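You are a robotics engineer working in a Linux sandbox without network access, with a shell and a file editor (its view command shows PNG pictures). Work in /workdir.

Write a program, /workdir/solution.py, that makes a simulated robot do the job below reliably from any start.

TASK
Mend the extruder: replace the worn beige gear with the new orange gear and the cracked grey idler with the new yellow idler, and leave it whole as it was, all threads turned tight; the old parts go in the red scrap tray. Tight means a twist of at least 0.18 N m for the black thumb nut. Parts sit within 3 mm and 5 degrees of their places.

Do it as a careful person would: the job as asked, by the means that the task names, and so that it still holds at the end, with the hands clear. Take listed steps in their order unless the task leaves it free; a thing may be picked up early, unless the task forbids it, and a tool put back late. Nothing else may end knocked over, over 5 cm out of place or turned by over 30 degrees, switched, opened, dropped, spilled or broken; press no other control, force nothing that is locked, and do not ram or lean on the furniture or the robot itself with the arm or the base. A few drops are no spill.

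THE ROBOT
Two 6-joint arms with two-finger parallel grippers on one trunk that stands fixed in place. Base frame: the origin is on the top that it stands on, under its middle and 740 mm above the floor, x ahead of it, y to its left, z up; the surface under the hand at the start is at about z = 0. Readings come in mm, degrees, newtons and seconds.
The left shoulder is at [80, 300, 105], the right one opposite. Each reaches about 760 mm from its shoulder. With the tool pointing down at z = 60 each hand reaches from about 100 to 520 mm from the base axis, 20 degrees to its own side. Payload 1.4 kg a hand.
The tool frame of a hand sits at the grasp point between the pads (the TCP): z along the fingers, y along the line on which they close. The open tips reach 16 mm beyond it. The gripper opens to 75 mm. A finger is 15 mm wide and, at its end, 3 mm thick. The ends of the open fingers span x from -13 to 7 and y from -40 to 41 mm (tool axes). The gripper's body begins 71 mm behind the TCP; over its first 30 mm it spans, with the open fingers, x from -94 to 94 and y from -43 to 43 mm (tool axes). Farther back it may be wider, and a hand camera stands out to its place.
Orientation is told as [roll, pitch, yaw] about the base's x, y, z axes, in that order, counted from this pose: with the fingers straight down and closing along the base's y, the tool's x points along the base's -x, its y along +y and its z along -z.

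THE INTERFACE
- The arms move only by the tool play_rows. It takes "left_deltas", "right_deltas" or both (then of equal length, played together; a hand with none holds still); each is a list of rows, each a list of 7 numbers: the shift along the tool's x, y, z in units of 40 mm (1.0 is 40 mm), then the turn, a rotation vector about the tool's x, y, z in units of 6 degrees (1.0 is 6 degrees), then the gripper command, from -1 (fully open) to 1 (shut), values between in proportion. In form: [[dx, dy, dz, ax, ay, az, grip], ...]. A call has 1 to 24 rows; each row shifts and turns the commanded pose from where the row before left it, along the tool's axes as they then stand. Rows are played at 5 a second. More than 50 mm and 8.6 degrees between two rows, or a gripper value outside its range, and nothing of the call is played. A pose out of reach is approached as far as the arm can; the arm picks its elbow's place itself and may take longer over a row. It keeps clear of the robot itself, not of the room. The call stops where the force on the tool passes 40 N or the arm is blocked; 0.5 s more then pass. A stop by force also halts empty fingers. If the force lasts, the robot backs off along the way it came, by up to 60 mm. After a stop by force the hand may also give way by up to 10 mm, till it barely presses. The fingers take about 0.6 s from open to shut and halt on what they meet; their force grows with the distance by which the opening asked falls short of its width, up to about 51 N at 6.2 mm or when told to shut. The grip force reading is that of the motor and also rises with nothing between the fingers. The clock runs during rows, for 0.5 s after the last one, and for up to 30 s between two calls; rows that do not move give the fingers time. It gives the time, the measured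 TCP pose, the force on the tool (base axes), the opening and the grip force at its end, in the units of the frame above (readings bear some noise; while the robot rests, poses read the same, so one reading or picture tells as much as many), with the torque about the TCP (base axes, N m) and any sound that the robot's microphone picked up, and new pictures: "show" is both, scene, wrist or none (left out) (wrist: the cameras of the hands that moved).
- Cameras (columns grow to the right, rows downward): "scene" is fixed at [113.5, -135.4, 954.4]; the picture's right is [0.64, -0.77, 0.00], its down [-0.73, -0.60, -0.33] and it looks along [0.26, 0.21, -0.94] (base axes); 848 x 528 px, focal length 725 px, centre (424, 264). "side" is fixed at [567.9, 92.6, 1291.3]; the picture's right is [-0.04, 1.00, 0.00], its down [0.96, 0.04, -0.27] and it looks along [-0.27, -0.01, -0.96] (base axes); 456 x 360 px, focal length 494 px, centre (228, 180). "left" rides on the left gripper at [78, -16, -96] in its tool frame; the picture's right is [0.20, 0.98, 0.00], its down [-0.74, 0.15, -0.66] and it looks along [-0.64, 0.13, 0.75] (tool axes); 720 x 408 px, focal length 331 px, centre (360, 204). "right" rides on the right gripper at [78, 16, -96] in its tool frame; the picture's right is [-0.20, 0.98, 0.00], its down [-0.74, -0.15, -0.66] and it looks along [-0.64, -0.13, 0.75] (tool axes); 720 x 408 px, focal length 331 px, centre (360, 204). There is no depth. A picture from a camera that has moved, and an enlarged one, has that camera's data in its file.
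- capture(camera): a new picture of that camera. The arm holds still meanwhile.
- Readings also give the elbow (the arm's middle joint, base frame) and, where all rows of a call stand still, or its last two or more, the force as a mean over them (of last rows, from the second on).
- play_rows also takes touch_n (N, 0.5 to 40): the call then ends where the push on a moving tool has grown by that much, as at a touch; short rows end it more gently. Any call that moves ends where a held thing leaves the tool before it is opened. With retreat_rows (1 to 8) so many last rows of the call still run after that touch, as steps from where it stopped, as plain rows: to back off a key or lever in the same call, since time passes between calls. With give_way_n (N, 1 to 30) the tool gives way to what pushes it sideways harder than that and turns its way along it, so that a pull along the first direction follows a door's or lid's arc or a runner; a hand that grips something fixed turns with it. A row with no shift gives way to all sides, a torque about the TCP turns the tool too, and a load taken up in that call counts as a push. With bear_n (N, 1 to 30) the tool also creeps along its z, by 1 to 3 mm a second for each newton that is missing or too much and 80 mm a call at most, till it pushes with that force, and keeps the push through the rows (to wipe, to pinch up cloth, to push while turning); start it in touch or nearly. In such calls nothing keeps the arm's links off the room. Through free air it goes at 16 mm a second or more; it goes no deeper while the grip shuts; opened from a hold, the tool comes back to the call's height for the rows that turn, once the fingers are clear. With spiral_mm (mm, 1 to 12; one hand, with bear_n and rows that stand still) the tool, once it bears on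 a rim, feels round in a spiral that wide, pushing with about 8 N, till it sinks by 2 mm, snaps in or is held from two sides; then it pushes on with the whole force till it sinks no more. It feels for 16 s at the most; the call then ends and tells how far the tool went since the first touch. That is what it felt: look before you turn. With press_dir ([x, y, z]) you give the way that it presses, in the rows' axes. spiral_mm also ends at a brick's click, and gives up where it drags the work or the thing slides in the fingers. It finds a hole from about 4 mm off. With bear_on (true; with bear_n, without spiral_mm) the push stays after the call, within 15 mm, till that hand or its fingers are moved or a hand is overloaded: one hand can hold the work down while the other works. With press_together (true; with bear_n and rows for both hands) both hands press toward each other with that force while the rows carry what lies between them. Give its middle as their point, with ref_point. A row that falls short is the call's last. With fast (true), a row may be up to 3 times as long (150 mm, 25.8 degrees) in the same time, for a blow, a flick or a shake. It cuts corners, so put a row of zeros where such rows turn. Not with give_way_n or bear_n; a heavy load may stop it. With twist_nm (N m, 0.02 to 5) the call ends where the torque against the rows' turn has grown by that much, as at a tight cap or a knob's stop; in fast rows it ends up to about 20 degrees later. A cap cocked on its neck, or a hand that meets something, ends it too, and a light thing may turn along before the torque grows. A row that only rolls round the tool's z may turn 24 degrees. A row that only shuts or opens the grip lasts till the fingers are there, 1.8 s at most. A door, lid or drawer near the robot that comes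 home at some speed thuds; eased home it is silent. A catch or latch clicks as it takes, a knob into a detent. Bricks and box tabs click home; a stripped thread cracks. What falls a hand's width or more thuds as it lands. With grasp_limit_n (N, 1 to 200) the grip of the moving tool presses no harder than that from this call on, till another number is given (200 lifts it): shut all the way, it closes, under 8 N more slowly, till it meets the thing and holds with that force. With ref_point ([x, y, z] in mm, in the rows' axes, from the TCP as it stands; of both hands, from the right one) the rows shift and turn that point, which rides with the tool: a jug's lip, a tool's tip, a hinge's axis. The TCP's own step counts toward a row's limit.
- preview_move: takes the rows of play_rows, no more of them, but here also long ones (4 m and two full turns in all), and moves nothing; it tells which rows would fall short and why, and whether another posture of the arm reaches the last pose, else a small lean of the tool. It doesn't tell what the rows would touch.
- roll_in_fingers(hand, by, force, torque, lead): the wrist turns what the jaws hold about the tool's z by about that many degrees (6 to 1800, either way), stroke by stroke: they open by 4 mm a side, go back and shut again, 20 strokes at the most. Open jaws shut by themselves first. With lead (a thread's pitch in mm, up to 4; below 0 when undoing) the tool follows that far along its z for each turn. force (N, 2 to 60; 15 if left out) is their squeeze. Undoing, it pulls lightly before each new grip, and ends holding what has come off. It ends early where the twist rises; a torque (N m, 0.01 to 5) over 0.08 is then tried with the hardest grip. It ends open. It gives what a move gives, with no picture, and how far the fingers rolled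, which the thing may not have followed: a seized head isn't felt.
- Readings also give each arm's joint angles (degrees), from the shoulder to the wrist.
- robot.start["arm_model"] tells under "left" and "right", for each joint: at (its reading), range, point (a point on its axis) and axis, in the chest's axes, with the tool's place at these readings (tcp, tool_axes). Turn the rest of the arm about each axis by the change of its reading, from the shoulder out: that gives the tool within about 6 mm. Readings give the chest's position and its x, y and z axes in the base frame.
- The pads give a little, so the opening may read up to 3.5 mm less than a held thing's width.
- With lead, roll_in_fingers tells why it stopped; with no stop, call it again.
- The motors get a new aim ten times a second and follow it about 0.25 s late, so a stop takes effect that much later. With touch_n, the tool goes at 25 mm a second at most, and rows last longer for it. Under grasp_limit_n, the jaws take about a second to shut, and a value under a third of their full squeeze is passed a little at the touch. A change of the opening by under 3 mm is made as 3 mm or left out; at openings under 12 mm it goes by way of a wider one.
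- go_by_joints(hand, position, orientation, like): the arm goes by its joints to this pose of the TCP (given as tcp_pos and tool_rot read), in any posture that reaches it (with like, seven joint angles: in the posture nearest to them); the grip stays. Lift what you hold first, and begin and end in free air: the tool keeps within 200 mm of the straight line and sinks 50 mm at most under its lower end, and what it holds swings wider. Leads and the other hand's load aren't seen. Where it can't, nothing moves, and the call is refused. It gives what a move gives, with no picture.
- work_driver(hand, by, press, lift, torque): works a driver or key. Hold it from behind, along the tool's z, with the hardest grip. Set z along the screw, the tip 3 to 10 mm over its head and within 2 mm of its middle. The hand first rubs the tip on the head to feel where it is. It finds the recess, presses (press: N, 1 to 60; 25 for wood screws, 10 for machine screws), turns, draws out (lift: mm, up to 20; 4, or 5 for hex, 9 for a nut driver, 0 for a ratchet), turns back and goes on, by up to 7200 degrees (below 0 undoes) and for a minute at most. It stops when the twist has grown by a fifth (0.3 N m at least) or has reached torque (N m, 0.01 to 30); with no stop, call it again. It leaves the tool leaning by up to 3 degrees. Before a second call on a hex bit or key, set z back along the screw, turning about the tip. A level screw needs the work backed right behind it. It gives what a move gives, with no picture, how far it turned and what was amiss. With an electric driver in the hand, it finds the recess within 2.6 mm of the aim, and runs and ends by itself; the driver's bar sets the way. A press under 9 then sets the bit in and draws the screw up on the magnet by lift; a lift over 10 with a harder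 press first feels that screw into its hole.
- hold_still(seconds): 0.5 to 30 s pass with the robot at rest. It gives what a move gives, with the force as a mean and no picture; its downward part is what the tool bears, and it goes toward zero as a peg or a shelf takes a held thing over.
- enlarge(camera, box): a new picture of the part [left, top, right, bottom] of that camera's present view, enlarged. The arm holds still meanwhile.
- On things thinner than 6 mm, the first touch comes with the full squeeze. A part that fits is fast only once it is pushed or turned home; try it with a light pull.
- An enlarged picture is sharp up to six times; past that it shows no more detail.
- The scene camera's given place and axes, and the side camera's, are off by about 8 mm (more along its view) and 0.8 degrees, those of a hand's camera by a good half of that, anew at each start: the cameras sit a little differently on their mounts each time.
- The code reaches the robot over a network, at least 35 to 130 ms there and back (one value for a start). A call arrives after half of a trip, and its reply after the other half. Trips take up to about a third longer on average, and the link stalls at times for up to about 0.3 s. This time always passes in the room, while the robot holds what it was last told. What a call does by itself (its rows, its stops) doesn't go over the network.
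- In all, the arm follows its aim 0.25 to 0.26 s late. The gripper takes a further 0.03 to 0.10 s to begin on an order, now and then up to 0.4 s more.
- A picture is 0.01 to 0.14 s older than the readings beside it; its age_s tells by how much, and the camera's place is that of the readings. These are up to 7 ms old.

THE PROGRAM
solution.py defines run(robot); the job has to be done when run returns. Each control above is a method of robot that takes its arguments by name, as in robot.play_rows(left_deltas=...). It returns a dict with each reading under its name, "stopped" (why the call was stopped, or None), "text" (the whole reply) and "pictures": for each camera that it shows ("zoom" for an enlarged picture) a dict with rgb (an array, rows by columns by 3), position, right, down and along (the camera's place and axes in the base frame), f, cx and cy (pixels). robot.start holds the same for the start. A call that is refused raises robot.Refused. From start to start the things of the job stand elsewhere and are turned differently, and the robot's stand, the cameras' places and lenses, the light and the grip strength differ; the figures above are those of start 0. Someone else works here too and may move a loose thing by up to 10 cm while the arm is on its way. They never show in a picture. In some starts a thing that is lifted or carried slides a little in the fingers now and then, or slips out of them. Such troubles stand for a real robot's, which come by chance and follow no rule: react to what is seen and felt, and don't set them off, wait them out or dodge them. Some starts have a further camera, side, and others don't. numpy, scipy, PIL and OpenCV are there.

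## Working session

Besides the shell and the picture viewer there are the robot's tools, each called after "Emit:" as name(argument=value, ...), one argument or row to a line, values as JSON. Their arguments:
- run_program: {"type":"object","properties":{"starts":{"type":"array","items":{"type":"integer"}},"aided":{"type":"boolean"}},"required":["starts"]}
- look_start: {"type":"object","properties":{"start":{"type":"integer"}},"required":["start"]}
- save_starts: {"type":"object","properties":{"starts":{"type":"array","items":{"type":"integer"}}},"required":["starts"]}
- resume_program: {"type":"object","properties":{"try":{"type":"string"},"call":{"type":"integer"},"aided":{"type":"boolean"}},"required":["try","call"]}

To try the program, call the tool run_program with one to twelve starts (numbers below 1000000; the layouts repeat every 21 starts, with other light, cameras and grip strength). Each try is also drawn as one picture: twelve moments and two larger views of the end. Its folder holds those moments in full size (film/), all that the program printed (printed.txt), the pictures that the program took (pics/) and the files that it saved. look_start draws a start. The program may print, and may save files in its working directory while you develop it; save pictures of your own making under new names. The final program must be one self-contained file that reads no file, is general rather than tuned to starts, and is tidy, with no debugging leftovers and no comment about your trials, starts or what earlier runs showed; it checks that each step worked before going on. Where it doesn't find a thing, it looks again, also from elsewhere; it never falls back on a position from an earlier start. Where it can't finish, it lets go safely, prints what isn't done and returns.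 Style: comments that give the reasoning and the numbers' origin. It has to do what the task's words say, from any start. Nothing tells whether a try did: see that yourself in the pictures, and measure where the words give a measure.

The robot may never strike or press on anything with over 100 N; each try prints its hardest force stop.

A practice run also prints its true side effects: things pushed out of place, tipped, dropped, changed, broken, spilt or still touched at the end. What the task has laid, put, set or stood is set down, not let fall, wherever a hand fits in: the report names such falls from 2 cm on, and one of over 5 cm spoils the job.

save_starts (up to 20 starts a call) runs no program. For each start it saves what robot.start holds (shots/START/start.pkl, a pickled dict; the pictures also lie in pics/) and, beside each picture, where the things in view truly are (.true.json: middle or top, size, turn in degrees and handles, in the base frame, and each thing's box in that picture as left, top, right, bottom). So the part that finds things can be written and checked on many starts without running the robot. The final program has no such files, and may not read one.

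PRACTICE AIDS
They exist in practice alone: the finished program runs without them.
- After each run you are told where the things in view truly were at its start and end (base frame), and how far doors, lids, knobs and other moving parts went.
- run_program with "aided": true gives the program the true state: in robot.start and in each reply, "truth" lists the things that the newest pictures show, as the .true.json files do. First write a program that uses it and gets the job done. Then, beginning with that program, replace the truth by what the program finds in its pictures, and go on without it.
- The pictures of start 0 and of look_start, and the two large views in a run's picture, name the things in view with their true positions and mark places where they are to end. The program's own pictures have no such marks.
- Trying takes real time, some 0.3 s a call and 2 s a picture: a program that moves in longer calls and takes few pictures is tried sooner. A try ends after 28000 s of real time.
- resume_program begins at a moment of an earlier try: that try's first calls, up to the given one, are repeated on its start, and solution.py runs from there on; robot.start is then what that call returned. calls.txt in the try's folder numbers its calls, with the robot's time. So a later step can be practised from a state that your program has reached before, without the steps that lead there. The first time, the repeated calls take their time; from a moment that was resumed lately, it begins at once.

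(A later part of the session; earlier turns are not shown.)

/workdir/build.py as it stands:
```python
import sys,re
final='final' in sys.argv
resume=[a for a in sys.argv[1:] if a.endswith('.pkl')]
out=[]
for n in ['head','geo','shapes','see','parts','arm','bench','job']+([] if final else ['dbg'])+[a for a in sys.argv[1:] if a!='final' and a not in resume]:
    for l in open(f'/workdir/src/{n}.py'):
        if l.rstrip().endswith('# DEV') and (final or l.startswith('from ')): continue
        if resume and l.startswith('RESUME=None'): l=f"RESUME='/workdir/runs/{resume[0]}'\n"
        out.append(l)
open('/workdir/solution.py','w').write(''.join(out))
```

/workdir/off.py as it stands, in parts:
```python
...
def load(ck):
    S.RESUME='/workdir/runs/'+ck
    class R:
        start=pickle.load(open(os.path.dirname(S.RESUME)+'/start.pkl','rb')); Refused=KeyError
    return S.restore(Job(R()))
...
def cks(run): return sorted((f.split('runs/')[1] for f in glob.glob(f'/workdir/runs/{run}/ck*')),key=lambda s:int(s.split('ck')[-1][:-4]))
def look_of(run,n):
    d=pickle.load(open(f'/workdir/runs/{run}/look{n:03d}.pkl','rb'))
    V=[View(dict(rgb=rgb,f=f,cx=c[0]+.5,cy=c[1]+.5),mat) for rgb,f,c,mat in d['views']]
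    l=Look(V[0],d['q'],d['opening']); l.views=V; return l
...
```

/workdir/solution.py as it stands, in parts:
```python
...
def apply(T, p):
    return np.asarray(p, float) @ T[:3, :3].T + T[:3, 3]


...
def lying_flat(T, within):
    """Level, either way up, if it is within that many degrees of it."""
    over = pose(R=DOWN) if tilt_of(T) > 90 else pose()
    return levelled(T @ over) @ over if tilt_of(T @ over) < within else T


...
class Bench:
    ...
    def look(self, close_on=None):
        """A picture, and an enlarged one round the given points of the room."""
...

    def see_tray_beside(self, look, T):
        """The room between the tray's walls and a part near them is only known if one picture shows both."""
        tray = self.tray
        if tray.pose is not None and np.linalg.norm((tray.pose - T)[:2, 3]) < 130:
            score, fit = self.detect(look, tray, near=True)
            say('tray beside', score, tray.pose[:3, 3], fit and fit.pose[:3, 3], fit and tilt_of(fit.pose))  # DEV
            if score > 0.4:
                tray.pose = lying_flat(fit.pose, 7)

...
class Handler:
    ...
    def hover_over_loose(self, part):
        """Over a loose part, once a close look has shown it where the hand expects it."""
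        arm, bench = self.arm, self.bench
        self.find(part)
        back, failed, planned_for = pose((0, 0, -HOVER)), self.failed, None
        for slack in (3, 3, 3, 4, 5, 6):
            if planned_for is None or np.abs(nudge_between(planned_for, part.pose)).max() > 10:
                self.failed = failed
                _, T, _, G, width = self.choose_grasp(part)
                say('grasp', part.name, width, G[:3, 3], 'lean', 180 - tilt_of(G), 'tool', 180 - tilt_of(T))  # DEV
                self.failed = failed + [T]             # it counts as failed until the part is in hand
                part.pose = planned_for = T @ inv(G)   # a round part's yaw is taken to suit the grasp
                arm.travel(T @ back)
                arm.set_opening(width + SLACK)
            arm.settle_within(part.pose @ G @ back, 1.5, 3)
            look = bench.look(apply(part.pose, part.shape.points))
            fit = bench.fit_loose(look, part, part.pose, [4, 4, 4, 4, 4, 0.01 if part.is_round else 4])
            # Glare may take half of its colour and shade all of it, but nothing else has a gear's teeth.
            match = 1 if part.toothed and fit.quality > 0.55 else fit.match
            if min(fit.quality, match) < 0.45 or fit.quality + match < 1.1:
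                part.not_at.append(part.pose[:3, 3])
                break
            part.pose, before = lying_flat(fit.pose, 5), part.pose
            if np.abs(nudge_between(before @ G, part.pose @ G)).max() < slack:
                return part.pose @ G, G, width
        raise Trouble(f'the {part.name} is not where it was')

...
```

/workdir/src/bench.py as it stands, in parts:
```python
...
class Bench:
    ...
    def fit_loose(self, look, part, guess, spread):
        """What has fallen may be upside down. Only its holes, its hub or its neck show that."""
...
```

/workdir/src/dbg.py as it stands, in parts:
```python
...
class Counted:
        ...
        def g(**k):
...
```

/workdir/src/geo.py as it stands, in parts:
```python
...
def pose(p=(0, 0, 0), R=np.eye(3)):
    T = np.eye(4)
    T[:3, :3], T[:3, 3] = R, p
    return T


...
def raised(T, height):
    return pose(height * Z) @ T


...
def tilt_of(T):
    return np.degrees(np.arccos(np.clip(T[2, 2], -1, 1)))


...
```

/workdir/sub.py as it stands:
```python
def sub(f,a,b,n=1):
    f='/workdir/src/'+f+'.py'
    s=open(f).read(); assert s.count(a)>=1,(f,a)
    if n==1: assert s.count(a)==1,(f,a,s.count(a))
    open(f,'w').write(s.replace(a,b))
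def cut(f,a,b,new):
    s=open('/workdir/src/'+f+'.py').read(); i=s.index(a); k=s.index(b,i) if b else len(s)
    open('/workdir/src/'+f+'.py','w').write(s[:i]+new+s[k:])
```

View /tmp/t50.png

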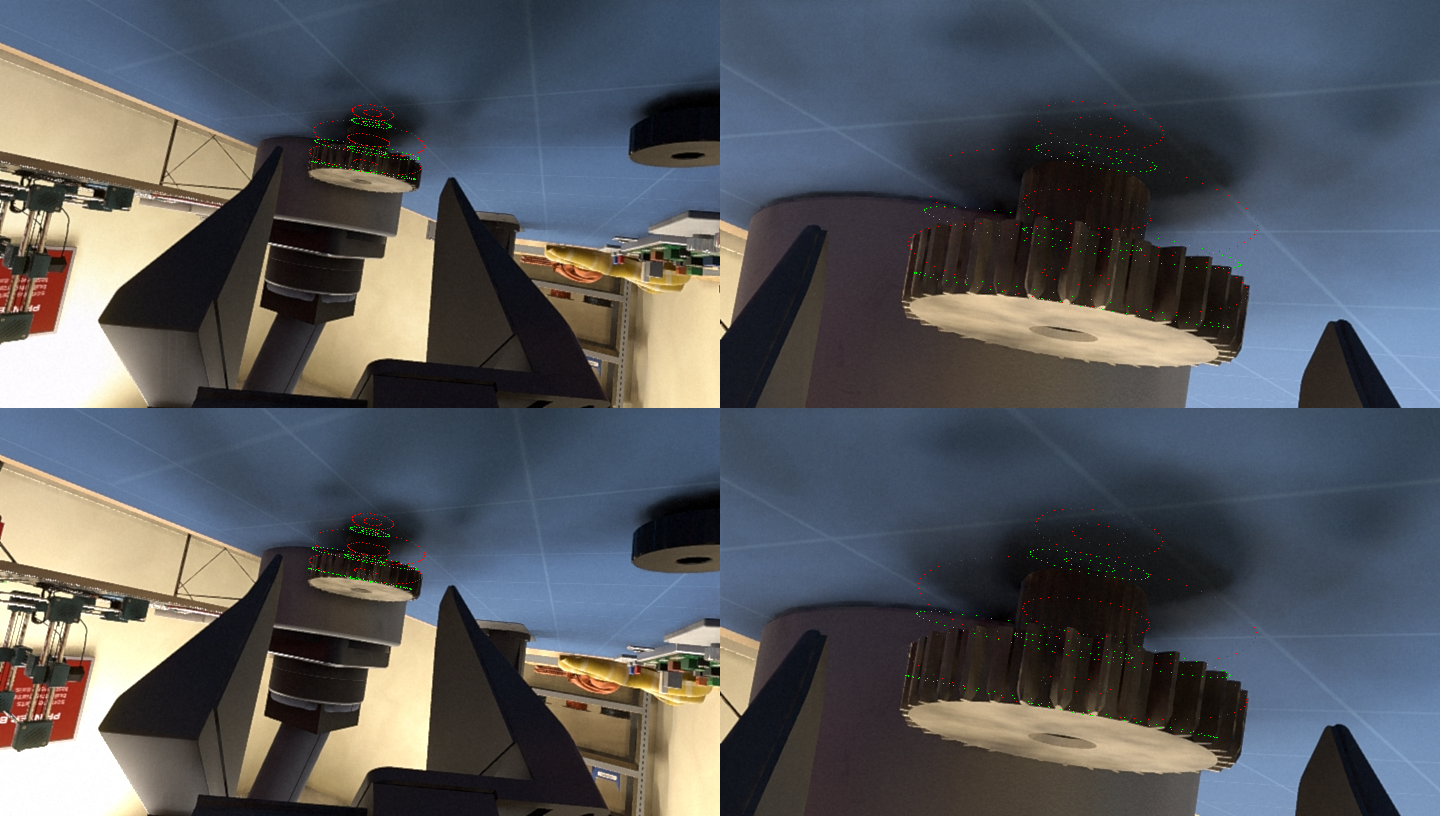

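```bash
cd /workdir && cat > t51.py <<'E'
from off import *
run='087_start53'
rows=[]
for n in (34,37,40):
    j=load(run+'/'+sorted(os.path.basename(c) for c in cks(run))[0]); b=j.bench
    d=pickle.load(open(f'/workdir/runs/{run}/look{n:03d}.pkl','rb'))
    l=look_of(run,n); g=b.old_gear; g.pose=d['poses']['old gear']; j.arm.error=d['error']
    QUIET[0]=True
    for h in (0,8,-8):
        f=b.fit_loose(l,g,raised(g.pose,h),[4,4,4,4,4,0.01])
        print(n,h,f.pose[:3,3].round(1),round(tilt_of(f.pose)),round(f.quality,2),round(f.match,2))
E
python3 t51.py
```

```text
34 0 [37.3 37.9 24.4] 171 0.46 0.04
34 8 [41.2 45.1 30.8] 179 0.73 0.38
34 -8 [40.1 39.1  0.5] 11 0.48 0.05
37 0 [37.7 37.9 11.4] 15 0.45 0.01
37 8 [41.  45.6 30.8] 179 0.72 0.37
37 -8 [36.3 37.9 26.7] 157 0.5 0.43
40 0 [37.3 39.4 19.9] 177 0.42 0.04
40 8 [41.6 46.  30.9] 179 0.71 0.39
40 -8 [49.  50.5  1.7] 20 0.38 0.04
```

```bash
cd /workdir && cat > /tmp/e.py <<'E'
import sys; sys.path.insert(0,'/workdir')
from sub import sub
sub('job','''            look = bench.look(apply(part.pose, part.shape.points))
            fit = bench.fit_loose(look, part, part.pose, [4, 4, 4, 4, 4, 0.01 if part.is_round else 4])
            # Glare may take half of its colour and shade all of it, but nothing else has a gear's teeth.
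            match = 1 if part.toothed and fit.quality > 0.55 else fit.match
            if min(fit.quality, match) < 0.45 or fit.quality + match < 1.1:
                part.not_at.append(part.pose[:3, 3])
                break
            part.pose, before = lying_flat(fit.pose, 5), part.pose
''','''            found = bench.see_loose(bench.look(apply(part.pose, part.shape.points)), part)
            if found is None:
                part.not_at.append(part.pose[:3, 3])
                break
            part.pose, before = lying_flat(found, 5), part.pose
''')
sub('bench','''    def see_tray_beside(self, look, T):''','''    def see_loose(self, look, part):
        """A loose part's pose from near by; None if it isn't there. Far from the extruder, where the arm was
        calibrated, sights from different sides may disagree on its height by 10 mm."""
        def holds_good(fit):
            # Glare may take half of its colour and shade all of it, but nothing else has a gear's teeth.
            match = 1 if part.toothed and fit.quality > 0.55 else fit.match
            return min(fit.quality, match) > 0.45 and fit.quality + match > 1.1

        spread = [4, 4, 4, 4, 4, 0.01 if part.is_round else 4]
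        fit = self.fit_loose(look, part, part.pose, spread)
        if part.tumbled and not holds_good(fit):
            fits = [self.fit_loose(look, part, raised(part.pose, height), spread) for height in (8, -8)]
            fit = max(fits, key=lambda f: f.quality)
        return fit.pose if holds_good(fit) else None

    def see_tray_beside(self, look, T):''')
E
python3 /tmp/e.py && python3 build.py 084_start53/ck227.pkl exp && grep -n "RESUME" solution.py | head
```

```text
2080:RESUME='/workdir/runs/084_start53/ck227.pkl'
2086:    if RESUME:
2087:        d=pickle.load(open(RESUME,'rb')); n=d['n']; _N[0]=d['N']; b=job.bench
2101:    if RESUME and job.bench.held and not job.arm.holding: job.attempt(job.recover)
2105:    if RESUME:
2107:            start=pickle.load(open(os.path.dirname(RESUME)+'/start.pkl','rb')); Refused=robot.Refused
```

Emit:
resume_program(
  try="084_start53",
  call=227,
)

```text
start 53: the program ran to its end; ended at 495 s after 97 calls; force stops 0; side effects: none; picture: runs/088_start53/film.png
truly, at the start (base frame, mm): orange gear middle [184.0, 184.0, 12.0], turned 14.0 degrees; yellow idler middle [365.0, 323.0, 11.0], turned 44.0 degrees; extruder cover middle [280.0, 120.0, 84.0], turned -90.0 degrees; black thumb nut middle [280.0, 130.0, 94.0], turned -90.0 degrees; worn beige gear middle [280.0, 130.0, 67.0], turned -90.0 degrees; cracked grey idler middle [280.0, 155.0, 73.0], turned -90.0 degrees; red scrap tray top [295.0, -28.0, 4.0], turned -90.0 degrees; fan bridge middle [425.0, -330.0, 23.0], turned -90.0 degrees; bridge rest middle [425.0, -330.0, 6.0], turned -90.0 degrees; stepper driver middle [340.0, -178.0, 18.0], turned -90.0 degrees; controller leaflet middle [579.0, -330.0, 133.0], turned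 -90.0 degrees; spares board middle [256.0, 317.0, 11.0], turned -87.0 degrees; stepper driver middle [290.0, -178.0, 18.0], turned -90.0 degrees; stepper driver middle [340.0, -126.0, 18.0], turned -90.0 degrees; driver holder middle [290.0, -152.0, 6.0], turned -90.0 degrees; extruder leaflet middle [603.0, 218.0, 133.0], turned -87.0 degrees
truly, at the end (base frame, mm): orange gear middle [184.0, 184.0, 12.0], turned 14.0 degrees; yellow idler middle [365.0, 323.0, 11.0], turned 44.0 degrees; extruder cover middle [405.0, 160.0, 4.0], turned -90.0 degrees; black thumb nut middle [164.0, 58.0, 7.0], turned -156.0 degrees; worn beige gear middle [255.0, -37.0, 19.0], turned 177.0 degrees; cracked grey idler middle [318.0, -21.0, 10.0], turned -90.0 degrees; red scrap tray top [295.0, -28.0, 4.0], turned -90.0 degrees; fan bridge middle [425.0, -330.0, 23.0], turned -90.0 degrees; red scrap tray middle [295.0, -28.0, 12.0], turned -90.0 degrees; bridge rest middle [425.0, -330.0, 6.0], turned -90.0 degrees; motor pinion middle [280.0, 95.0, 60.0], turned to 0.0 degrees (shut 0.0, open 360.0); stepper driver middle [290.0, -126.0, 18.0], turned -90.0 degrees; stepper driver middle [340.0, -126.0, 18.0], turned -90.0 degrees; stepper driver middle [340.0, -178.0, 18.0], turned -90.0 degrees; driver holder middle [290.0, -152.0, 6.0], turned -90.0 degrees; controller leaflet middle [579.0, -330.0, 133.0], turned -90.0 degrees
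truly, parts that move: motor pinion turns from 0 (shut) to 360 (open) degrees: 0 at the start, 0 to 0 on the way, 0 at the end
OVER [3]
```

```bash
cd /workdir && python3 build.py final && awk 'length>120' solution.py | head; grep -nE 'say\(|QUIET|DEV|pickle|open\(|truth' solution.py; python3 -c "import solution" && wc -l solution.py && mkdir -p old/v13 && cp -r src old/v13/ && cp solution.py old/v13/solution_final.py; python3 -m pyflakes solution.py 2>&1 | head
```

```text
1988 solution.py
python3.13: No module named pyflakes
```

Emit:
run_program(
  starts=[140,141,142,143,144,145,146,147,148,149,150,151],
)

```text
start 140: the program ran to its end; ended at 859 s after 559 calls; force stops 0; side effects: none; picture: runs/089_start140/film.png
truly, at the start (base frame, mm): orange gear middle [162.0, 228.0, 12.0], turned 31.0 degrees; yellow idler middle [330.0, 397.0, 6.0], turned -84.0 degrees; extruder cover middle [280.0, 120.0, 84.0], turned -90.0 degrees; black thumb nut middle [280.0, 130.0, 94.0], turned -90.0 degrees; worn beige gear middle [280.0, 130.0, 67.0], turned -90.0 degrees; cracked grey idler middle [280.0, 155.0, 73.0], turned -90.0 degrees; red scrap tray top [295.0, -28.0, 4.0], turned -90.0 degrees; fan bridge middle [425.0, -330.0, 23.0], turned -90.0 degrees; bridge rest middle [425.0, -330.0, 6.0], turned -90.0 degrees; spares board middle [295.0, 280.0, 11.0], turned -90.0 degrees; stepper driver middle [340.0, -178.0, 18.0], turned -90.0 degrees; controller leaflet middle [579.0, -330.0, 133.0], turned -90.0 degrees; stepper driver middle [290.0, -178.0, 18.0], turned -90.0 degrees; stepper driver middle [340.0, -126.0, 18.0], turned -90.0 degrees; driver holder middle [290.0, -152.0, 6.0], turned -90.0 degrees; extruder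 leaflet middle [578.0, 157.0, 133.0], turned -91.0 degrees
truly, at the end (base frame, mm): orange gear middle [280.0, 130.0, 67.0], turned -90.0 degrees; yellow idler middle [280.0, 155.0, 73.0], turned -90.0 degrees; extruder cover middle [280.0, 120.0, 84.0], turned -90.0 degrees; black thumb nut middle [280.0, 130.0, 95.0], turned -122.0 degrees; worn beige gear middle [246.0, -28.0, 16.0], turned -6.0 degrees; cracked grey idler middle [318.0, -30.0, 10.0], turned -89.0 degrees; red scrap tray top [295.0, -28.0, 4.0], turned -90.0 degrees; fan bridge middle [425.0, -330.0, 23.0], turned -90.0 degrees; bridge rest middle [425.0, -330.0, 6.0], turned -90.0 degrees; stepper driver middle [340.0, -178.0, 18.0], turned -90.0 degrees; controller leaflet middle [579.0, -330.0, 133.0], turned -90.0 degrees; stepper driver middle [290.0, -178.0, 18.0], turned -90.0 degrees; stepper driver middle [340.0, -126.0, 18.0], turned -90.0 degrees; driver holder middle [290.0, -152.0, 6.0], turned -90.0 degrees; motor pinion middle [280.0, 95.0, 60.0], turned to 0.0 degrees (shut 0.0, open 360.0); stepper driver middle [290.0, -126.0, 18.0], turned -90.0 degrees
truly, parts that move: motor pinion turns from 0 (shut) to 360 (open) degrees: 0 at the start, 0 to 0 on the way, 0 at the end
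Done.

start 141: the program ran to its end; ended at 870 s after 547 calls; force stops 0; side effects: none; picture: runs/089_start141/film.png
truly, at the start (base frame, mm): orange gear middle [140.0, 513.0, 21.0], turned 155.0 degrees; yellow idler middle [375.0, 331.0, 6.0], turned -174.0 degrees; extruder cover middle [280.0, 320.0, 84.0], turned -90.0 degrees; black thumb nut middle [280.0, 330.0, 94.0], turned -90.0 degrees; worn beige gear middle [280.0, 330.0, 67.0], turned -90.0 degrees; cracked grey idler middle [280.0, 355.0, 73.0], turned -90.0 degrees; red scrap tray top [295.0, 172.0, 4.0], turned -90.0 degrees; black terminal plug middle [354.0, -308.0, 18.0], turned -90.0 degrees; motor pinion middle [280.0, 295.0, 60.0], turned to 0.0 degrees (shut 0.0, open 360.0); green terminal plug middle [312.0, -282.0, 18.0], turned -90.0 degrees; orange terminal plug middle [312.0, -334.0, 18.0], turned -90.0 degrees; plug holder middle [290.0, -308.0, 8.0], turned -90.0 degrees; grey relay middle [268.0, -282.0, 23.0], turned -90.0 degrees; memory stick middle [268.0, -334.0, 28.0], turned -90.0 degrees; red scrap tray middle [295.0, 172.0, 12.0], turned -90.0 degrees; fan bridge middle [425.0, -130.0, 23.0], turned -90.0 degrees
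truly, at the end (base frame, mm): orange gear middle [280.0, 330.0, 67.0], turned -37.0 degrees; yellow idler middle [280.0, 355.0, 73.0], turned -90.0 degrees; extruder cover middle [280.0, 320.0, 84.0], turned -90.0 degrees; black thumb nut middle [280.0, 330.0, 95.0], turned -167.0 degrees; worn beige gear middle [244.0, 170.0, 16.0], turned -6.0 degrees; cracked grey idler middle [315.0, 178.0, 10.0], turned -91.0 degrees; red scrap tray top [295.0, 169.0, 4.0], turned -91.0 degrees; black terminal plug middle [354.0, -308.0, 18.0], turned -90.0 degrees; green terminal plug middle [312.0, -282.0, 18.0], turned -90.0 degrees; orange terminal plug middle [312.0, -334.0, 18.0], turned -90.0 degrees; plug holder middle [290.0, -308.0, 8.0], turned -90.0 degrees; grey relay middle [268.0, -282.0, 23.0], turned -90.0 degrees; memory stick middle [268.0, -334.0, 28.0], turned -90.0 degrees; fan bridge middle [425.0, -130.0, 23.0], turned -90.0 degrees; red fuse middle [228.0, -282.0, 16.0], turned -90.0 degrees; motor pinion middle [280.0, 295.0, 60.0], turned to 0.0 degrees (shut 0.0, open 360.0)
truly, parts that move: motor pinion turns from 0 (shut) to 360 (open) degrees: 0 at the start, 0 to 0 on the way, 0 at the end
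Done.

start 142: the program ran to its end; ended at 1076 s after 713 calls; force stops 0; side effects: none; picture: runs/089_start142/film.png
truly, at the start (base frame, mm): orange gear middle [145.0, 188.0, 12.0], turned -65.0 degrees; yellow idler middle [110.0, 80.0, 6.0], turned 106.0 degrees; extruder cover middle [230.0, 70.0, 84.0], turned -90.0 degrees; black thumb nut middle [230.0, 80.0, 94.0], turned -90.0 degrees; worn beige gear middle [230.0, 80.0, 67.0], turned -90.0 degrees; cracked grey idler middle [230.0, 105.0, 73.0], turned -90.0 degrees; red scrap tray top [245.0, -78.0, 4.0], turned -90.0 degrees; fan bridge middle [375.0, -380.0, 23.0], turned -90.0 degrees; bridge rest middle [375.0, -380.0, 6.0], turned -90.0 degrees; controller leaflet middle [529.0, -380.0, 133.0], turned -90.0 degrees; stepper driver middle [290.0, -228.0, 18.0], turned -90.0 degrees; spares board middle [259.0, 241.0, 11.0], turned -87.0 degrees; stepper driver middle [290.0, -176.0, 18.0], turned -90.0 degrees; stepper driver middle [240.0, -228.0, 18.0], turned -90.0 degrees; extruder leaflet middle [542.0, 151.0, 133.0], turned -83.0 degrees; driver holder middle [240.0, -202.0, 6.0], turned -90.0 degrees
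truly, at the end (base frame, mm): orange gear middle [230.0, 80.0, 67.0], turned -165.0 degrees; yellow idler middle [230.0, 105.0, 73.0], turned -90.0 degrees; extruder cover middle [230.0, 70.0, 84.0], turned -89.0 degrees; black thumb nut middle [230.0, 80.0, 94.0], turned -154.0 degrees; worn beige gear middle [205.0, -77.0, 16.0], turned -5.0 degrees; cracked grey idler middle [271.0, -68.0, 10.0], turned -90.0 degrees; red scrap tray top [245.0, -78.0, 4.0], turned -90.0 degrees; fan bridge middle [375.0, -380.0, 23.0], turned -90.0 degrees; bridge rest middle [375.0, -380.0, 6.0], turned -90.0 degrees; controller leaflet middle [529.0, -380.0, 133.0], turned -90.0 degrees; stepper driver middle [290.0, -228.0, 18.0], turned -90.0 degrees; stepper driver middle [290.0, -176.0, 18.0], turned -90.0 degrees; stepper driver middle [240.0, -228.0, 18.0], turned -90.0 degrees; driver holder middle [240.0, -202.0, 6.0], turned -90.0 degrees; stepper driver middle [240.0, -176.0, 18.0], turned -90.0 degrees; spares board middle [259.0, 241.0, 11.0], turned -87.0 degrees
truly, parts that move: motor pinion turns from 0 (shut) to 360 (open) degrees: 0 at the start, 0 to 0 on the way, 0 at the end
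Trouble: the new idler is not where it was
Trouble: a part slipped out of the fingers
Done.

start 143: the program ran to its end; ended at 865 s after 543 calls; force stops 0; side effects: none; picture: runs/089_start143/film.png
truly, at the start (base frame, mm): orange gear middle [287.0, 409.0, 19.0], turned 106.0 degrees; yellow idler middle [124.0, 496.0, 6.0], turned 10.0 degrees; extruder cover middle [280.0, 320.0, 84.0], turned -90.0 degrees; black thumb nut middle [280.0, 330.0, 94.0], turned -90.0 degrees; worn beige gear middle [280.0, 330.0, 67.0], turned -90.0 degrees; cracked grey idler middle [280.0, 355.0, 73.0], turned -90.0 degrees; red scrap tray top [295.0, 172.0, 4.0], turned -90.0 degrees; black terminal plug middle [354.0, -308.0, 18.0], turned -90.0 degrees; motor pinion middle [280.0, 295.0, 60.0], turned to 0.0 degrees (shut 0.0, open 360.0); green terminal plug middle [312.0, -282.0, 18.0], turned -90.0 degrees; orange terminal plug middle [312.0, -334.0, 18.0], turned -90.0 degrees; plug holder middle [290.0, -308.0, 8.0], turned -90.0 degrees; grey relay middle [268.0, -282.0, 23.0], turned -90.0 degrees; memory stick middle [268.0, -334.0, 28.0], turned -90.0 degrees; red scrap tray middle [295.0, 172.0, 12.0], turned -90.0 degrees; fan bridge middle [425.0, -130.0, 23.0], turned -90.0 degrees
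truly, at the end (base frame, mm): orange gear middle [280.0, 330.0, 67.0], turned -58.0 degrees; yellow idler middle [280.0, 355.0, 73.0], turned -90.0 degrees; extruder cover middle [280.0, 320.0, 84.0], turned -90.0 degrees; black thumb nut middle [280.0, 330.0, 95.0], turned -124.0 degrees; worn beige gear middle [246.0, 169.0, 16.0], turned 5.0 degrees; cracked grey idler middle [316.0, 172.0, 10.0], turned -90.0 degrees; red scrap tray top [295.0, 172.0, 4.0], turned -90.0 degrees; black terminal plug middle [354.0, -308.0, 18.0], turned -90.0 degrees; green terminal plug middle [312.0, -282.0, 18.0], turned -90.0 degrees; orange terminal plug middle [312.0, -334.0, 18.0], turned -90.0 degrees; plug holder middle [290.0, -308.0, 8.0], turned -90.0 degrees; grey relay middle [268.0, -282.0, 23.0], turned -90.0 degrees; memory stick middle [268.0, -334.0, 28.0], turned -90.0 degrees; motor pinion middle [280.0, 295.0, 60.0], turned to 0.0 degrees (shut 0.0, open 360.0); fan bridge middle [425.0, -130.0, 23.0], turned -90.0 degrees; red fuse middle [228.0, -282.0, 16.0], turned -90.0 degrees
truly, parts that move: motor pinion turns from 0 (shut) to 360 (open) degrees: 0 at the start, 0 to 0 on the way, 0 at the end
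Done.

start 144: the program ran to its end; ended at 816 s after 534 calls; force stops 0; side effects: none; picture: runs/089_start144/film.png
truly, at the start (base frame, mm): orange gear middle [248.0, 175.0, 17.0], turned 91.0 degrees; yellow idler middle [254.0, 285.0, 14.0], turned 42.0 degrees; extruder cover middle [230.0, 70.0, 84.0], turned -90.0 degrees; black thumb nut middle [230.0, 80.0, 94.0], turned -90.0 degrees; worn beige gear middle [230.0, 80.0, 67.0], turned -90.0 degrees; cracked grey idler middle [230.0, 105.0, 73.0], turned -90.0 degrees; red scrap tray top [245.0, -78.0, 4.0], turned -90.0 degrees; fan bridge middle [375.0, -380.0, 23.0], turned -90.0 degrees; bridge rest middle [375.0, -380.0, 6.0], turned -90.0 degrees; controller leaflet middle [529.0, -380.0, 133.0], turned -90.0 degrees; stepper driver middle [290.0, -228.0, 18.0], turned -90.0 degrees; spares board middle [281.0, 278.0, 11.0], turned -55.0 degrees; stepper driver middle [290.0, -176.0, 18.0], turned -90.0 degrees; stepper driver middle [240.0, -228.0, 18.0], turned -90.0 degrees; driver holder middle [240.0, -202.0, 6.0], turned -90.0 degrees; stepper driver middle [240.0, -176.0, 18.0], turned -90.0 degrees
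truly, at the end (base frame, mm): orange gear middle [230.0, 80.0, 67.0], turned -27.0 degrees; yellow idler middle [230.0, 105.0, 73.0], turned -90.0 degrees; extruder cover middle [231.0, 70.0, 84.0], turned -89.0 degrees; black thumb nut middle [230.0, 80.0, 95.0], turned -153.0 degrees; worn beige gear middle [204.0, -81.0, 16.0], turned -5.0 degrees; cracked grey idler middle [269.0, -71.0, 10.0], turned -90.0 degrees; red scrap tray top [245.0, -78.0, 4.0], turned -90.0 degrees; fan bridge middle [375.0, -380.0, 23.0], turned -90.0 degrees; bridge rest middle [375.0, -380.0, 6.0], turned -90.0 degrees; controller leaflet middle [529.0, -380.0, 133.0], turned -90.0 degrees; stepper driver middle [290.0, -228.0, 18.0], turned -90.0 degrees; stepper driver middle [290.0, -176.0, 18.0], turned -90.0 degrees; stepper driver middle [240.0, -228.0, 18.0], turned -90.0 degrees; driver holder middle [240.0, -202.0, 6.0], turned -90.0 degrees; stepper driver middle [240.0, -176.0, 18.0], turned -90.0 degrees; motor pinion middle [230.0, 45.0, 60.0], turned to 0.0 degrees (shut 0.0, open 360.0)
truly, parts that move: motor pinion turns from 0 (shut) to 360 (open) degrees: 0 at the start, 0 to 0 on the way, 0 at the end
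Done.

start 145: the program ran to its end; ended at 841 s after 540 calls; force stops 0; side effects: none; picture: runs/089_start145/film.png
truly, at the start (base frame, mm): orange gear middle [196.0, 359.0, 17.0], turned 68.0 degrees; yellow idler middle [295.0, 358.0, 11.0], turned 65.0 degrees; extruder cover middle [230.0, 120.0, 84.0], turned -90.0 degrees; black thumb nut middle [230.0, 130.0, 94.0], turned -90.0 degrees; worn beige gear middle [230.0, 130.0, 67.0], turned -90.0 degrees; cracked grey idler middle [230.0, 155.0, 73.0], turned -90.0 degrees; red scrap tray top [245.0, -28.0, 4.0], turned -90.0 degrees; fan bridge middle [375.0, -330.0, 23.0], turned -90.0 degrees; bridge rest middle [375.0, -330.0, 6.0], turned -90.0 degrees; controller leaflet middle [529.0, -330.0, 133.0], turned -90.0 degrees; extruder leaflet middle [529.0, 237.0, 133.0], turned -91.0 degrees; spares board middle [296.0, 297.0, 11.0], turned -90.0 degrees; stepper driver middle [290.0, -178.0, 18.0], turned -90.0 degrees; stepper driver middle [240.0, -178.0, 18.0], turned -90.0 degrees; stepper driver middle [290.0, -126.0, 18.0], turned -90.0 degrees; driver holder middle [240.0, -152.0, 6.0], turned -90.0 degrees
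truly, at the end (base frame, mm): orange gear middle [230.0, 130.0, 67.0], turned -100.0 degrees; yellow idler middle [230.0, 155.0, 73.0], turned -90.0 degrees; extruder cover middle [230.0, 120.0, 84.0], turned -90.0 degrees; black thumb nut middle [230.0, 130.0, 95.0], turned -126.0 degrees; worn beige gear middle [205.0, -27.0, 16.0], turned -85.0 degrees; cracked grey idler middle [270.0, -26.0, 10.0], turned -90.0 degrees; red scrap tray top [245.0, -28.0, 4.0], turned -90.0 degrees; fan bridge middle [375.0, -330.0, 23.0], turned -90.0 degrees; bridge rest middle [375.0, -330.0, 6.0], turned -90.0 degrees; controller leaflet middle [529.0, -330.0, 133.0], turned -90.0 degrees; stepper driver middle [290.0, -178.0, 18.0], turned -90.0 degrees; motor pinion middle [230.0, 95.0, 60.0], turned to 0.0 degrees (shut 0.0, open 360.0); stepper driver middle [240.0, -178.0, 18.0], turned -90.0 degrees; stepper driver middle [290.0, -126.0, 18.0], turned -90.0 degrees; driver holder middle [240.0, -152.0, 6.0], turned -90.0 degrees; stepper driver middle [240.0, -126.0, 18.0], turned -90.0 degrees
truly, parts that move: motor pinion turns from 0 (shut) to 360 (open) degrees: 0 at the start, 0 to 0 on the way, 0 at the end
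Done.

start 146: the program ran to its end; ended at 817 s after 531 calls; force stops 0; side effects: none; picture: runs/089_start146/film.png
truly, at the start (base frame, mm): orange gear middle [326.0, 324.0, 19.0], turned 16.0 degrees; yellow idler middle [135.0, 151.0, 6.0], turned -153.0 degrees; extruder cover middle [280.0, 120.0, 84.0], turned -90.0 degrees; black thumb nut middle [280.0, 130.0, 94.0], turned -90.0 degrees; worn beige gear middle [280.0, 130.0, 67.0], turned -90.0 degrees; cracked grey idler middle [280.0, 155.0, 73.0], turned -90.0 degrees; red scrap tray top [295.0, -28.0, 4.0], turned -90.0 degrees; fan bridge middle [425.0, -330.0, 23.0], turned -90.0 degrees; bridge rest middle [425.0, -330.0, 6.0], turned -90.0 degrees; spares board middle [292.0, 270.0, 11.0], turned -89.0 degrees; stepper driver middle [340.0, -178.0, 18.0], turned -90.0 degrees; controller leaflet middle [579.0, -330.0, 133.0], turned -90.0 degrees; stepper driver middle [290.0, -178.0, 18.0], turned -90.0 degrees; stepper driver middle [340.0, -126.0, 18.0], turned -90.0 degrees; driver holder middle [290.0, -152.0, 6.0], turned -90.0 degrees; extruder leaflet middle [568.0, 159.0, 133.0], turned -74.0 degrees
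truly, at the end (base frame, mm): orange gear middle [280.0, 130.0, 67.0], turned 164.0 degrees; yellow idler middle [280.0, 155.0, 73.0], turned -90.0 degrees; extruder cover middle [280.0, 120.0, 84.0], turned -90.0 degrees; black thumb nut middle [280.0, 130.0, 95.0], turned -110.0 degrees; worn beige gear middle [255.0, -31.0, 16.0], turned 6.0 degrees; cracked grey idler middle [318.0, -30.0, 10.0], turned -89.0 degrees; red scrap tray top [295.0, -28.0, 4.0], turned -90.0 degrees; fan bridge middle [425.0, -330.0, 23.0], turned -90.0 degrees; bridge rest middle [425.0, -330.0, 6.0], turned -90.0 degrees; stepper driver middle [340.0, -178.0, 18.0], turned -90.0 degrees; controller leaflet middle [579.0, -330.0, 133.0], turned -90.0 degrees; stepper driver middle [290.0, -178.0, 18.0], turned -90.0 degrees; stepper driver middle [340.0, -126.0, 18.0], turned -90.0 degrees; motor pinion middle [280.0, 95.0, 60.0], turned to 0.0 degrees (shut 0.0, open 360.0); driver holder middle [290.0, -152.0, 6.0], turned -90.0 degrees; stepper driver middle [290.0, -126.0, 18.0], turned -90.0 degrees
truly, parts that move: motor pinion turns from 0 (shut) to 360 (open) degrees: 0 at the start, 0 to 0 on the way, 0 at the end
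Done.

start 147: the program ran to its end; ended at 873 s after 567 calls; force stops 0; side effects: none; picture: runs/089_start147/film.png
truly, at the start (base frame, mm): orange gear middle [329.0, 250.0, 24.0], turned 66.0 degrees; yellow idler middle [376.0, 65.0, 6.0], turned 178.0 degrees; extruder cover middle [280.0, 70.0, 84.0], turned -90.0 degrees; black thumb nut middle [280.0, 80.0, 94.0], turned -90.0 degrees; worn beige gear middle [280.0, 80.0, 67.0], turned -90.0 degrees; cracked grey idler middle [280.0, 105.0, 73.0], turned -90.0 degrees; red scrap tray top [295.0, -78.0, 4.0], turned -90.0 degrees; stepper driver middle [340.0, -228.0, 18.0], turned -90.0 degrees; fan bridge middle [425.0, -380.0, 23.0], turned -90.0 degrees; bridge rest middle [425.0, -380.0, 6.0], turned -90.0 degrees; stepper driver middle [290.0, -228.0, 18.0], turned -90.0 degrees; spares board middle [291.0, 244.0, 11.0], turned -95.0 degrees; stepper driver middle [340.0, -176.0, 18.0], turned -90.0 degrees; driver holder middle [290.0, -202.0, 6.0], turned -90.0 degrees; stepper driver middle [290.0, -176.0, 18.0], turned -90.0 degrees; controller leaflet middle [579.0, -380.0, 133.0], turned -90.0 degrees
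truly, at the end (base frame, mm): orange gear middle [280.0, 80.0, 67.0], turned -91.0 degrees; yellow idler middle [280.0, 105.0, 73.0], turned -90.0 degrees; extruder cover middle [280.0, 70.0, 84.0], turned -90.0 degrees; black thumb nut middle [280.0, 80.0, 95.0], turned -111.0 degrees; worn beige gear middle [255.0, -79.0, 16.0], turned -5.0 degrees; cracked grey idler middle [321.0, -65.0, 10.0], turned -89.0 degrees; red scrap tray top [295.0, -78.0, 4.0], turned -90.0 degrees; stepper driver middle [340.0, -228.0, 18.0], turned -90.0 degrees; fan bridge middle [425.0, -380.0, 23.0], turned -90.0 degrees; bridge rest middle [425.0, -380.0, 6.0], turned -90.0 degrees; stepper driver middle [290.0, -228.0, 18.0], turned -90.0 degrees; stepper driver middle [340.0, -176.0, 18.0], turned -90.0 degrees; driver holder middle [290.0, -202.0, 6.0], turned -90.0 degrees; stepper driver middle [290.0, -176.0, 18.0], turned -90.0 degrees; controller leaflet middle [579.0, -380.0, 133.0], turned -90.0 degrees; steel thumb nut middle [235.0, -228.0, 13.0], turned -90.0 degrees
truly, parts that move: motor pinion turns from 0 (shut) to 360 (open) degrees: 0 at the start, 0 to 0 on the way, 0 at the end
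Done.

start 148: the program ran to its end; ended at 959 s after 639 calls; force stops 0; side effects: none; picture: runs/089_start148/film.png
truly, at the start (base frame, mm): orange gear middle [411.0, 230.0, 19.0], turned 24.0 degrees; yellow idler middle [378.0, 127.0, 6.0], turned 62.0 degrees; extruder cover middle [280.0, 120.0, 84.0], turned -90.0 degrees; black thumb nut middle [280.0, 130.0, 94.0], turned -90.0 degrees; worn beige gear middle [280.0, 130.0, 67.0], turned -90.0 degrees; cracked grey idler middle [280.0, 155.0, 73.0], turned -90.0 degrees; red scrap tray top [295.0, -28.0, 4.0], turned -90.0 degrees; fan bridge middle [425.0, -330.0, 23.0], turned -90.0 degrees; bridge rest middle [425.0, -330.0, 6.0], turned -90.0 degrees; spares board middle [312.0, 252.0, 11.0], turned -91.0 degrees; stepper driver middle [340.0, -178.0, 18.0], turned -90.0 degrees; controller leaflet middle [579.0, -330.0, 133.0], turned -90.0 degrees; stepper driver middle [290.0, -178.0, 18.0], turned -90.0 degrees; stepper driver middle [340.0, -126.0, 18.0], turned -90.0 degrees; driver holder middle [290.0, -152.0, 6.0], turned -90.0 degrees; stepper driver middle [290.0, -126.0, 18.0], turned -90.0 degrees
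truly, at the end (base frame, mm): orange gear middle [280.0, 130.0, 67.0], turned 26.0 degrees; yellow idler middle [280.0, 155.0, 73.0], turned -90.0 degrees; extruder cover middle [280.0, 120.0, 84.0], turned -90.0 degrees; black thumb nut middle [280.0, 130.0, 95.0], turned -90.0 degrees; worn beige gear middle [252.0, -22.0, 16.0], turned -94.0 degrees; cracked grey idler middle [321.0, -27.0, 10.0], turned -91.0 degrees; red scrap tray top [295.0, -28.0, 4.0], turned -90.0 degrees; fan bridge middle [425.0, -330.0, 23.0], turned -90.0 degrees; bridge rest middle [425.0, -330.0, 6.0], turned -90.0 degrees; stepper driver middle [340.0, -178.0, 18.0], turned -90.0 degrees; controller leaflet middle [579.0, -330.0, 133.0], turned -90.0 degrees; stepper driver middle [290.0, -178.0, 18.0], turned -90.0 degrees; stepper driver middle [340.0, -126.0, 18.0], turned -90.0 degrees; driver holder middle [290.0, -152.0, 6.0], turned -90.0 degrees; stepper driver middle [290.0, -126.0, 18.0], turned -90.0 degrees; motor pinion middle [280.0, 95.0, 60.0], turned to 0.0 degrees (shut 0.0, open 360.0)
truly, parts that move: motor pinion turns from 0 (shut) to 360 (open) degrees: 0 at the start, 0 to 0 on the way, 0 at the end
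Trouble: the new gear is not where it was
Done.

start 149: the program ran to its end; ended at 824 s after 534 calls; force stops 0; side effects: none; picture: runs/089_start149/film.png
truly, at the start (base frame, mm): orange gear middle [385.0, 367.0, 12.0], turned 142.0 degrees; yellow idler middle [167.0, 200.0, 6.0], turned 19.0 degrees; extruder cover middle [280.0, 120.0, 84.0], turned -90.0 degrees; black thumb nut middle [280.0, 130.0, 94.0], turned -90.0 degrees; worn beige gear middle [280.0, 130.0, 67.0], turned -90.0 degrees; cracked grey idler middle [280.0, 155.0, 73.0], turned -90.0 degrees; red scrap tray top [295.0, -28.0, 4.0], turned -90.0 degrees; fan bridge middle [425.0, -330.0, 23.0], turned -90.0 degrees; bridge rest middle [425.0, -330.0, 6.0], turned -90.0 degrees; spares board middle [295.0, 280.0, 11.0], turned -90.0 degrees; stepper driver middle [340.0, -178.0, 18.0], turned -90.0 degrees; controller leaflet middle [579.0, -330.0, 133.0], turned -90.0 degrees; stepper driver middle [290.0, -178.0, 18.0], turned -90.0 degrees; stepper driver middle [340.0, -126.0, 18.0], turned -90.0 degrees; driver holder middle [290.0, -152.0, 6.0], turned -90.0 degrees; stepper driver middle [290.0, -126.0, 18.0], turned -90.0 degrees
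truly, at the end (base frame, mm): orange gear middle [280.0, 130.0, 67.0], turned -70.0 degrees; yellow idler middle [280.0, 155.0, 73.0], turned -90.0 degrees; extruder cover middle [281.0, 120.0, 84.0], turned -89.0 degrees; black thumb nut middle [280.0, 130.0, 95.0], turned -100.0 degrees; worn beige gear middle [254.0, -29.0, 16.0], turned -5.0 degrees; cracked grey idler middle [319.0, -20.0, 10.0], turned -91.0 degrees; red scrap tray top [295.0, -28.0, 4.0], turned -90.0 degrees; fan bridge middle [425.0, -330.0, 23.0], turned -90.0 degrees; bridge rest middle [425.0, -330.0, 6.0], turned -90.0 degrees; stepper driver middle [340.0, -178.0, 18.0], turned -90.0 degrees; controller leaflet middle [579.0, -330.0, 133.0], turned -90.0 degrees; stepper driver middle [290.0, -178.0, 18.0], turned -90.0 degrees; stepper driver middle [340.0, -126.0, 18.0], turned -90.0 degrees; driver holder middle [290.0, -152.0, 6.0], turned -90.0 degrees; motor pinion middle [280.0, 95.0, 60.0], turned to 0.0 degrees (shut 0.0, open 360.0); stepper driver middle [290.0, -126.0, 18.0], turned -90.0 degrees
truly, parts that move: motor pinion turns from 0 (shut) to 360 (open) degrees: 0 at the start, 0 to 0 on the way, 0 at the end
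Done.

start 150: the program ran to its end; ended at 856 s after 539 calls; force stops 0; side effects: none; picture: runs/089_start150/film.png
truly, at the start (base frame, mm): orange gear middle [164.0, 465.0, 12.0], turned 23.0 degrees; yellow idler middle [370.0, 591.0, 6.0], turned 160.0 degrees; extruder cover middle [280.0, 320.0, 84.0], turned -90.0 degrees; black thumb nut middle [280.0, 330.0, 94.0], turned -90.0 degrees; worn beige gear middle [280.0, 330.0, 67.0], turned -90.0 degrees; cracked grey idler middle [280.0, 355.0, 73.0], turned -90.0 degrees; red scrap tray top [295.0, 172.0, 4.0], turned -90.0 degrees; black terminal plug middle [354.0, -308.0, 18.0], turned -90.0 degrees; motor pinion middle [280.0, 295.0, 60.0], turned to 0.0 degrees (shut 0.0, open 360.0); green terminal plug middle [312.0, -282.0, 18.0], turned -90.0 degrees; orange terminal plug middle [312.0, -334.0, 18.0], turned -90.0 degrees; plug holder middle [290.0, -308.0, 8.0], turned -90.0 degrees; grey relay middle [268.0, -282.0, 23.0], turned -90.0 degrees; memory stick middle [268.0, -334.0, 28.0], turned -90.0 degrees; extruder leaflet middle [574.0, 381.0, 133.0], turned -76.0 degrees; red scrap tray middle [295.0, 172.0, 12.0], turned -90.0 degrees
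truly, at the end (base frame, mm): orange gear middle [280.0, 330.0, 67.0], turned -165.0 degrees; yellow idler middle [280.0, 355.0, 73.0], turned -90.0 degrees; extruder cover middle [280.0, 320.0, 84.0], turned -90.0 degrees; black thumb nut middle [280.0, 330.0, 95.0], turned -77.0 degrees; worn beige gear middle [245.0, 173.0, 16.0], turned -5.0 degrees; cracked grey idler middle [317.0, 174.0, 10.0], turned -90.0 degrees; red scrap tray top [295.0, 172.0, 4.0], turned -90.0 degrees; black terminal plug middle [354.0, -308.0, 18.0], turned -90.0 degrees; green terminal plug middle [312.0, -282.0, 18.0], turned -90.0 degrees; orange terminal plug middle [312.0, -334.0, 18.0], turned -90.0 degrees; plug holder middle [290.0, -308.0, 8.0], turned -90.0 degrees; grey relay middle [268.0, -282.0, 23.0], turned -90.0 degrees; memory stick middle [268.0, -334.0, 28.0], turned -90.0 degrees; fan bridge middle [425.0, -130.0, 23.0], turned -90.0 degrees; motor pinion middle [280.0, 295.0, 60.0], turned to 0.0 degrees (shut 0.0, open 360.0); red fuse middle [228.0, -282.0, 16.0], turned -90.0 degrees
truly, parts that move: motor pinion turns from 0 (shut) to 360 (open) degrees: 0 at the start, 0 to 0 on the way, 0 at the end
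Done.

start 151: the program ran to its end; ended at 924 s after 565 calls; force stops 0; side effects: none; picture: runs/089_start151/film.png
truly, at the start (base frame, mm): orange gear middle [363.0, 561.0, 16.0], turned 147.0 degrees; yellow idler middle [182.0, 473.0, 6.0], turned 32.0 degrees; extruder cover middle [280.0, 320.0, 84.0], turned -90.0 degrees; black thumb nut middle [280.0, 330.0, 94.0], turned -90.0 degrees; worn beige gear middle [280.0, 330.0, 67.0], turned -90.0 degrees; cracked grey idler middle [280.0, 355.0, 73.0], turned -90.0 degrees; red scrap tray top [295.0, 172.0, 4.0], turned -90.0 degrees; black terminal plug middle [354.0, -308.0, 18.0], turned -90.0 degrees; motor pinion middle [280.0, 295.0, 60.0], turned to 0.0 degrees (shut 0.0, open 360.0); green terminal plug middle [312.0, -282.0, 18.0], turned -90.0 degrees; orange terminal plug middle [312.0, -334.0, 18.0], turned -90.0 degrees; plug holder middle [290.0, -308.0, 8.0], turned -90.0 degrees; grey relay middle [268.0, -282.0, 23.0], turned -90.0 degrees; memory stick middle [268.0, -334.0, 28.0], turned -90.0 degrees; red scrap tray middle [295.0, 172.0, 12.0], turned -90.0 degrees; fan bridge middle [425.0, -130.0, 23.0], turned -90.0 degrees
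truly, at the end (base frame, mm): orange gear middle [280.0, 330.0, 67.0], turned -47.0 degrees; yellow idler middle [280.0, 355.0, 73.0], turned -90.0 degrees; extruder cover middle [280.0, 320.0, 84.0], turned -90.0 degrees; black thumb nut middle [280.0, 330.0, 95.0], turned -153.0 degrees; worn beige gear middle [254.0, 173.0, 16.0], turned 5.0 degrees; cracked grey idler middle [316.0, 179.0, 10.0], turned -90.0 degrees; red scrap tray top [295.0, 172.0, 4.0], turned -90.0 degrees; black terminal plug middle [354.0, -308.0, 18.0], turned -90.0 degrees; plug holder middle [290.0, -308.0, 8.0], turned -90.0 degrees; fan bridge middle [425.0, -130.0, 23.0], turned -90.0 degrees; motor pinion middle [280.0, 295.0, 60.0], turned to 0.0 degrees (shut 0.0, open 360.0); bridge rest middle [425.0, -130.0, 6.0], turned -90.0 degrees; blue fuse middle [228.0, -334.0, 16.0], turned -90.0 degrees; controller leaflet middle [579.0, -130.0, 133.0], turned -90.0 degrees; spares board middle [358.0, 488.0, 11.0], turned -80.0 degrees; red scrap tray middle [295.0, 172.0, 12.0], turned -90.0 degrees
truly, parts that move: motor pinion turns from 0 (shut) to 360 (open) degrees: 0 at the start, 0 to 0 on the way, 0 at the end
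Trouble: the new idler is not where it was
Done.
```

View /workdir/runs/089_start142/film.png

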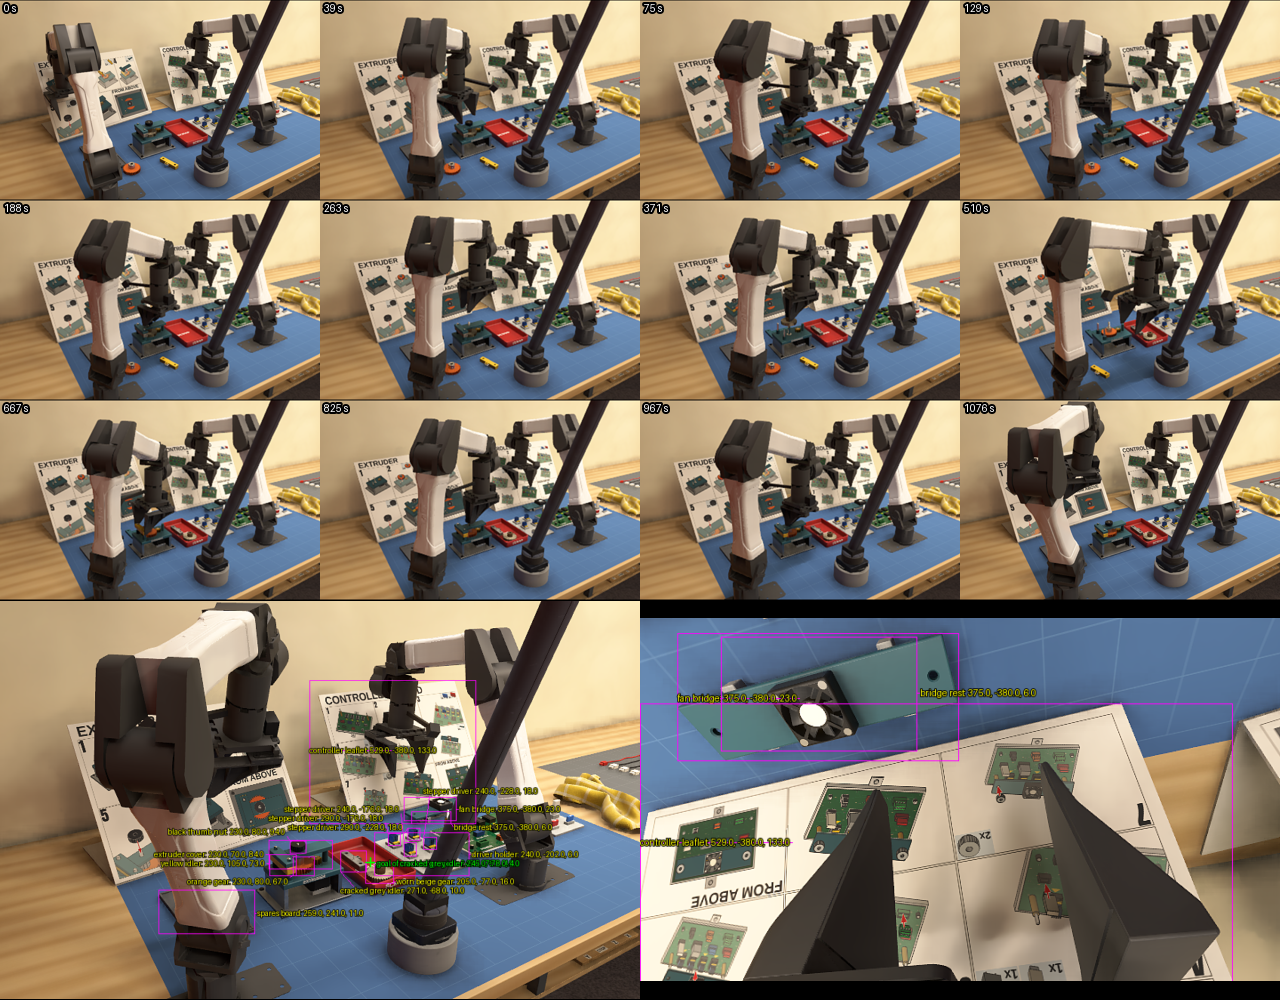

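```bash
cd /workdir && python3 - <<'E'
import cv2,glob,numpy as np
ims=[]
for s in range(140,152):
    f=sorted(glob.glob(f'runs/089_start{s}/pics/*_zoom.png'))[-1]
    im=cv2.resize(cv2.imread(f),(480,272)); cv2.putText(im,str(s),(5,25),0,.9,(0,255,255),2); ims.append(im)
cv2.imwrite('/tmp/last.png',np.vstack([np.hstack(ims[i:i+3]) for i in range(0,12,3)]))
E
cat /tmp/m129.py
```

```text
import glob,os,sys
from PIL import Image, ImageDraw
d=sys.argv[1]; lo,hi=int(sys.argv[2]),int(sys.argv[3])
fs=sorted([f for f in glob.glob(d+'/pics/*.png') if lo<=int(os.path.basename(f).split('_')[0])<=hi], key=lambda f:int(os.path.basename(f).split('_')[0]))
print([os.path.basename(f) for f in fs])
W,H=480,272; cols=4
M=Image.new('RGB',(W*cols,H*((len(fs)+cols-1)//cols)))
for i,f in enumerate(fs):
    im=Image.open(f).convert('RGB'); im.thumbnail((W,H))
    ImageDraw.Draw(im).text((3,3),os.path.basename(f),fill=(255,255,0))
    M.paste(im,((i%cols)*W,(i//cols)*H))
M.save(sys.argv[4])
```

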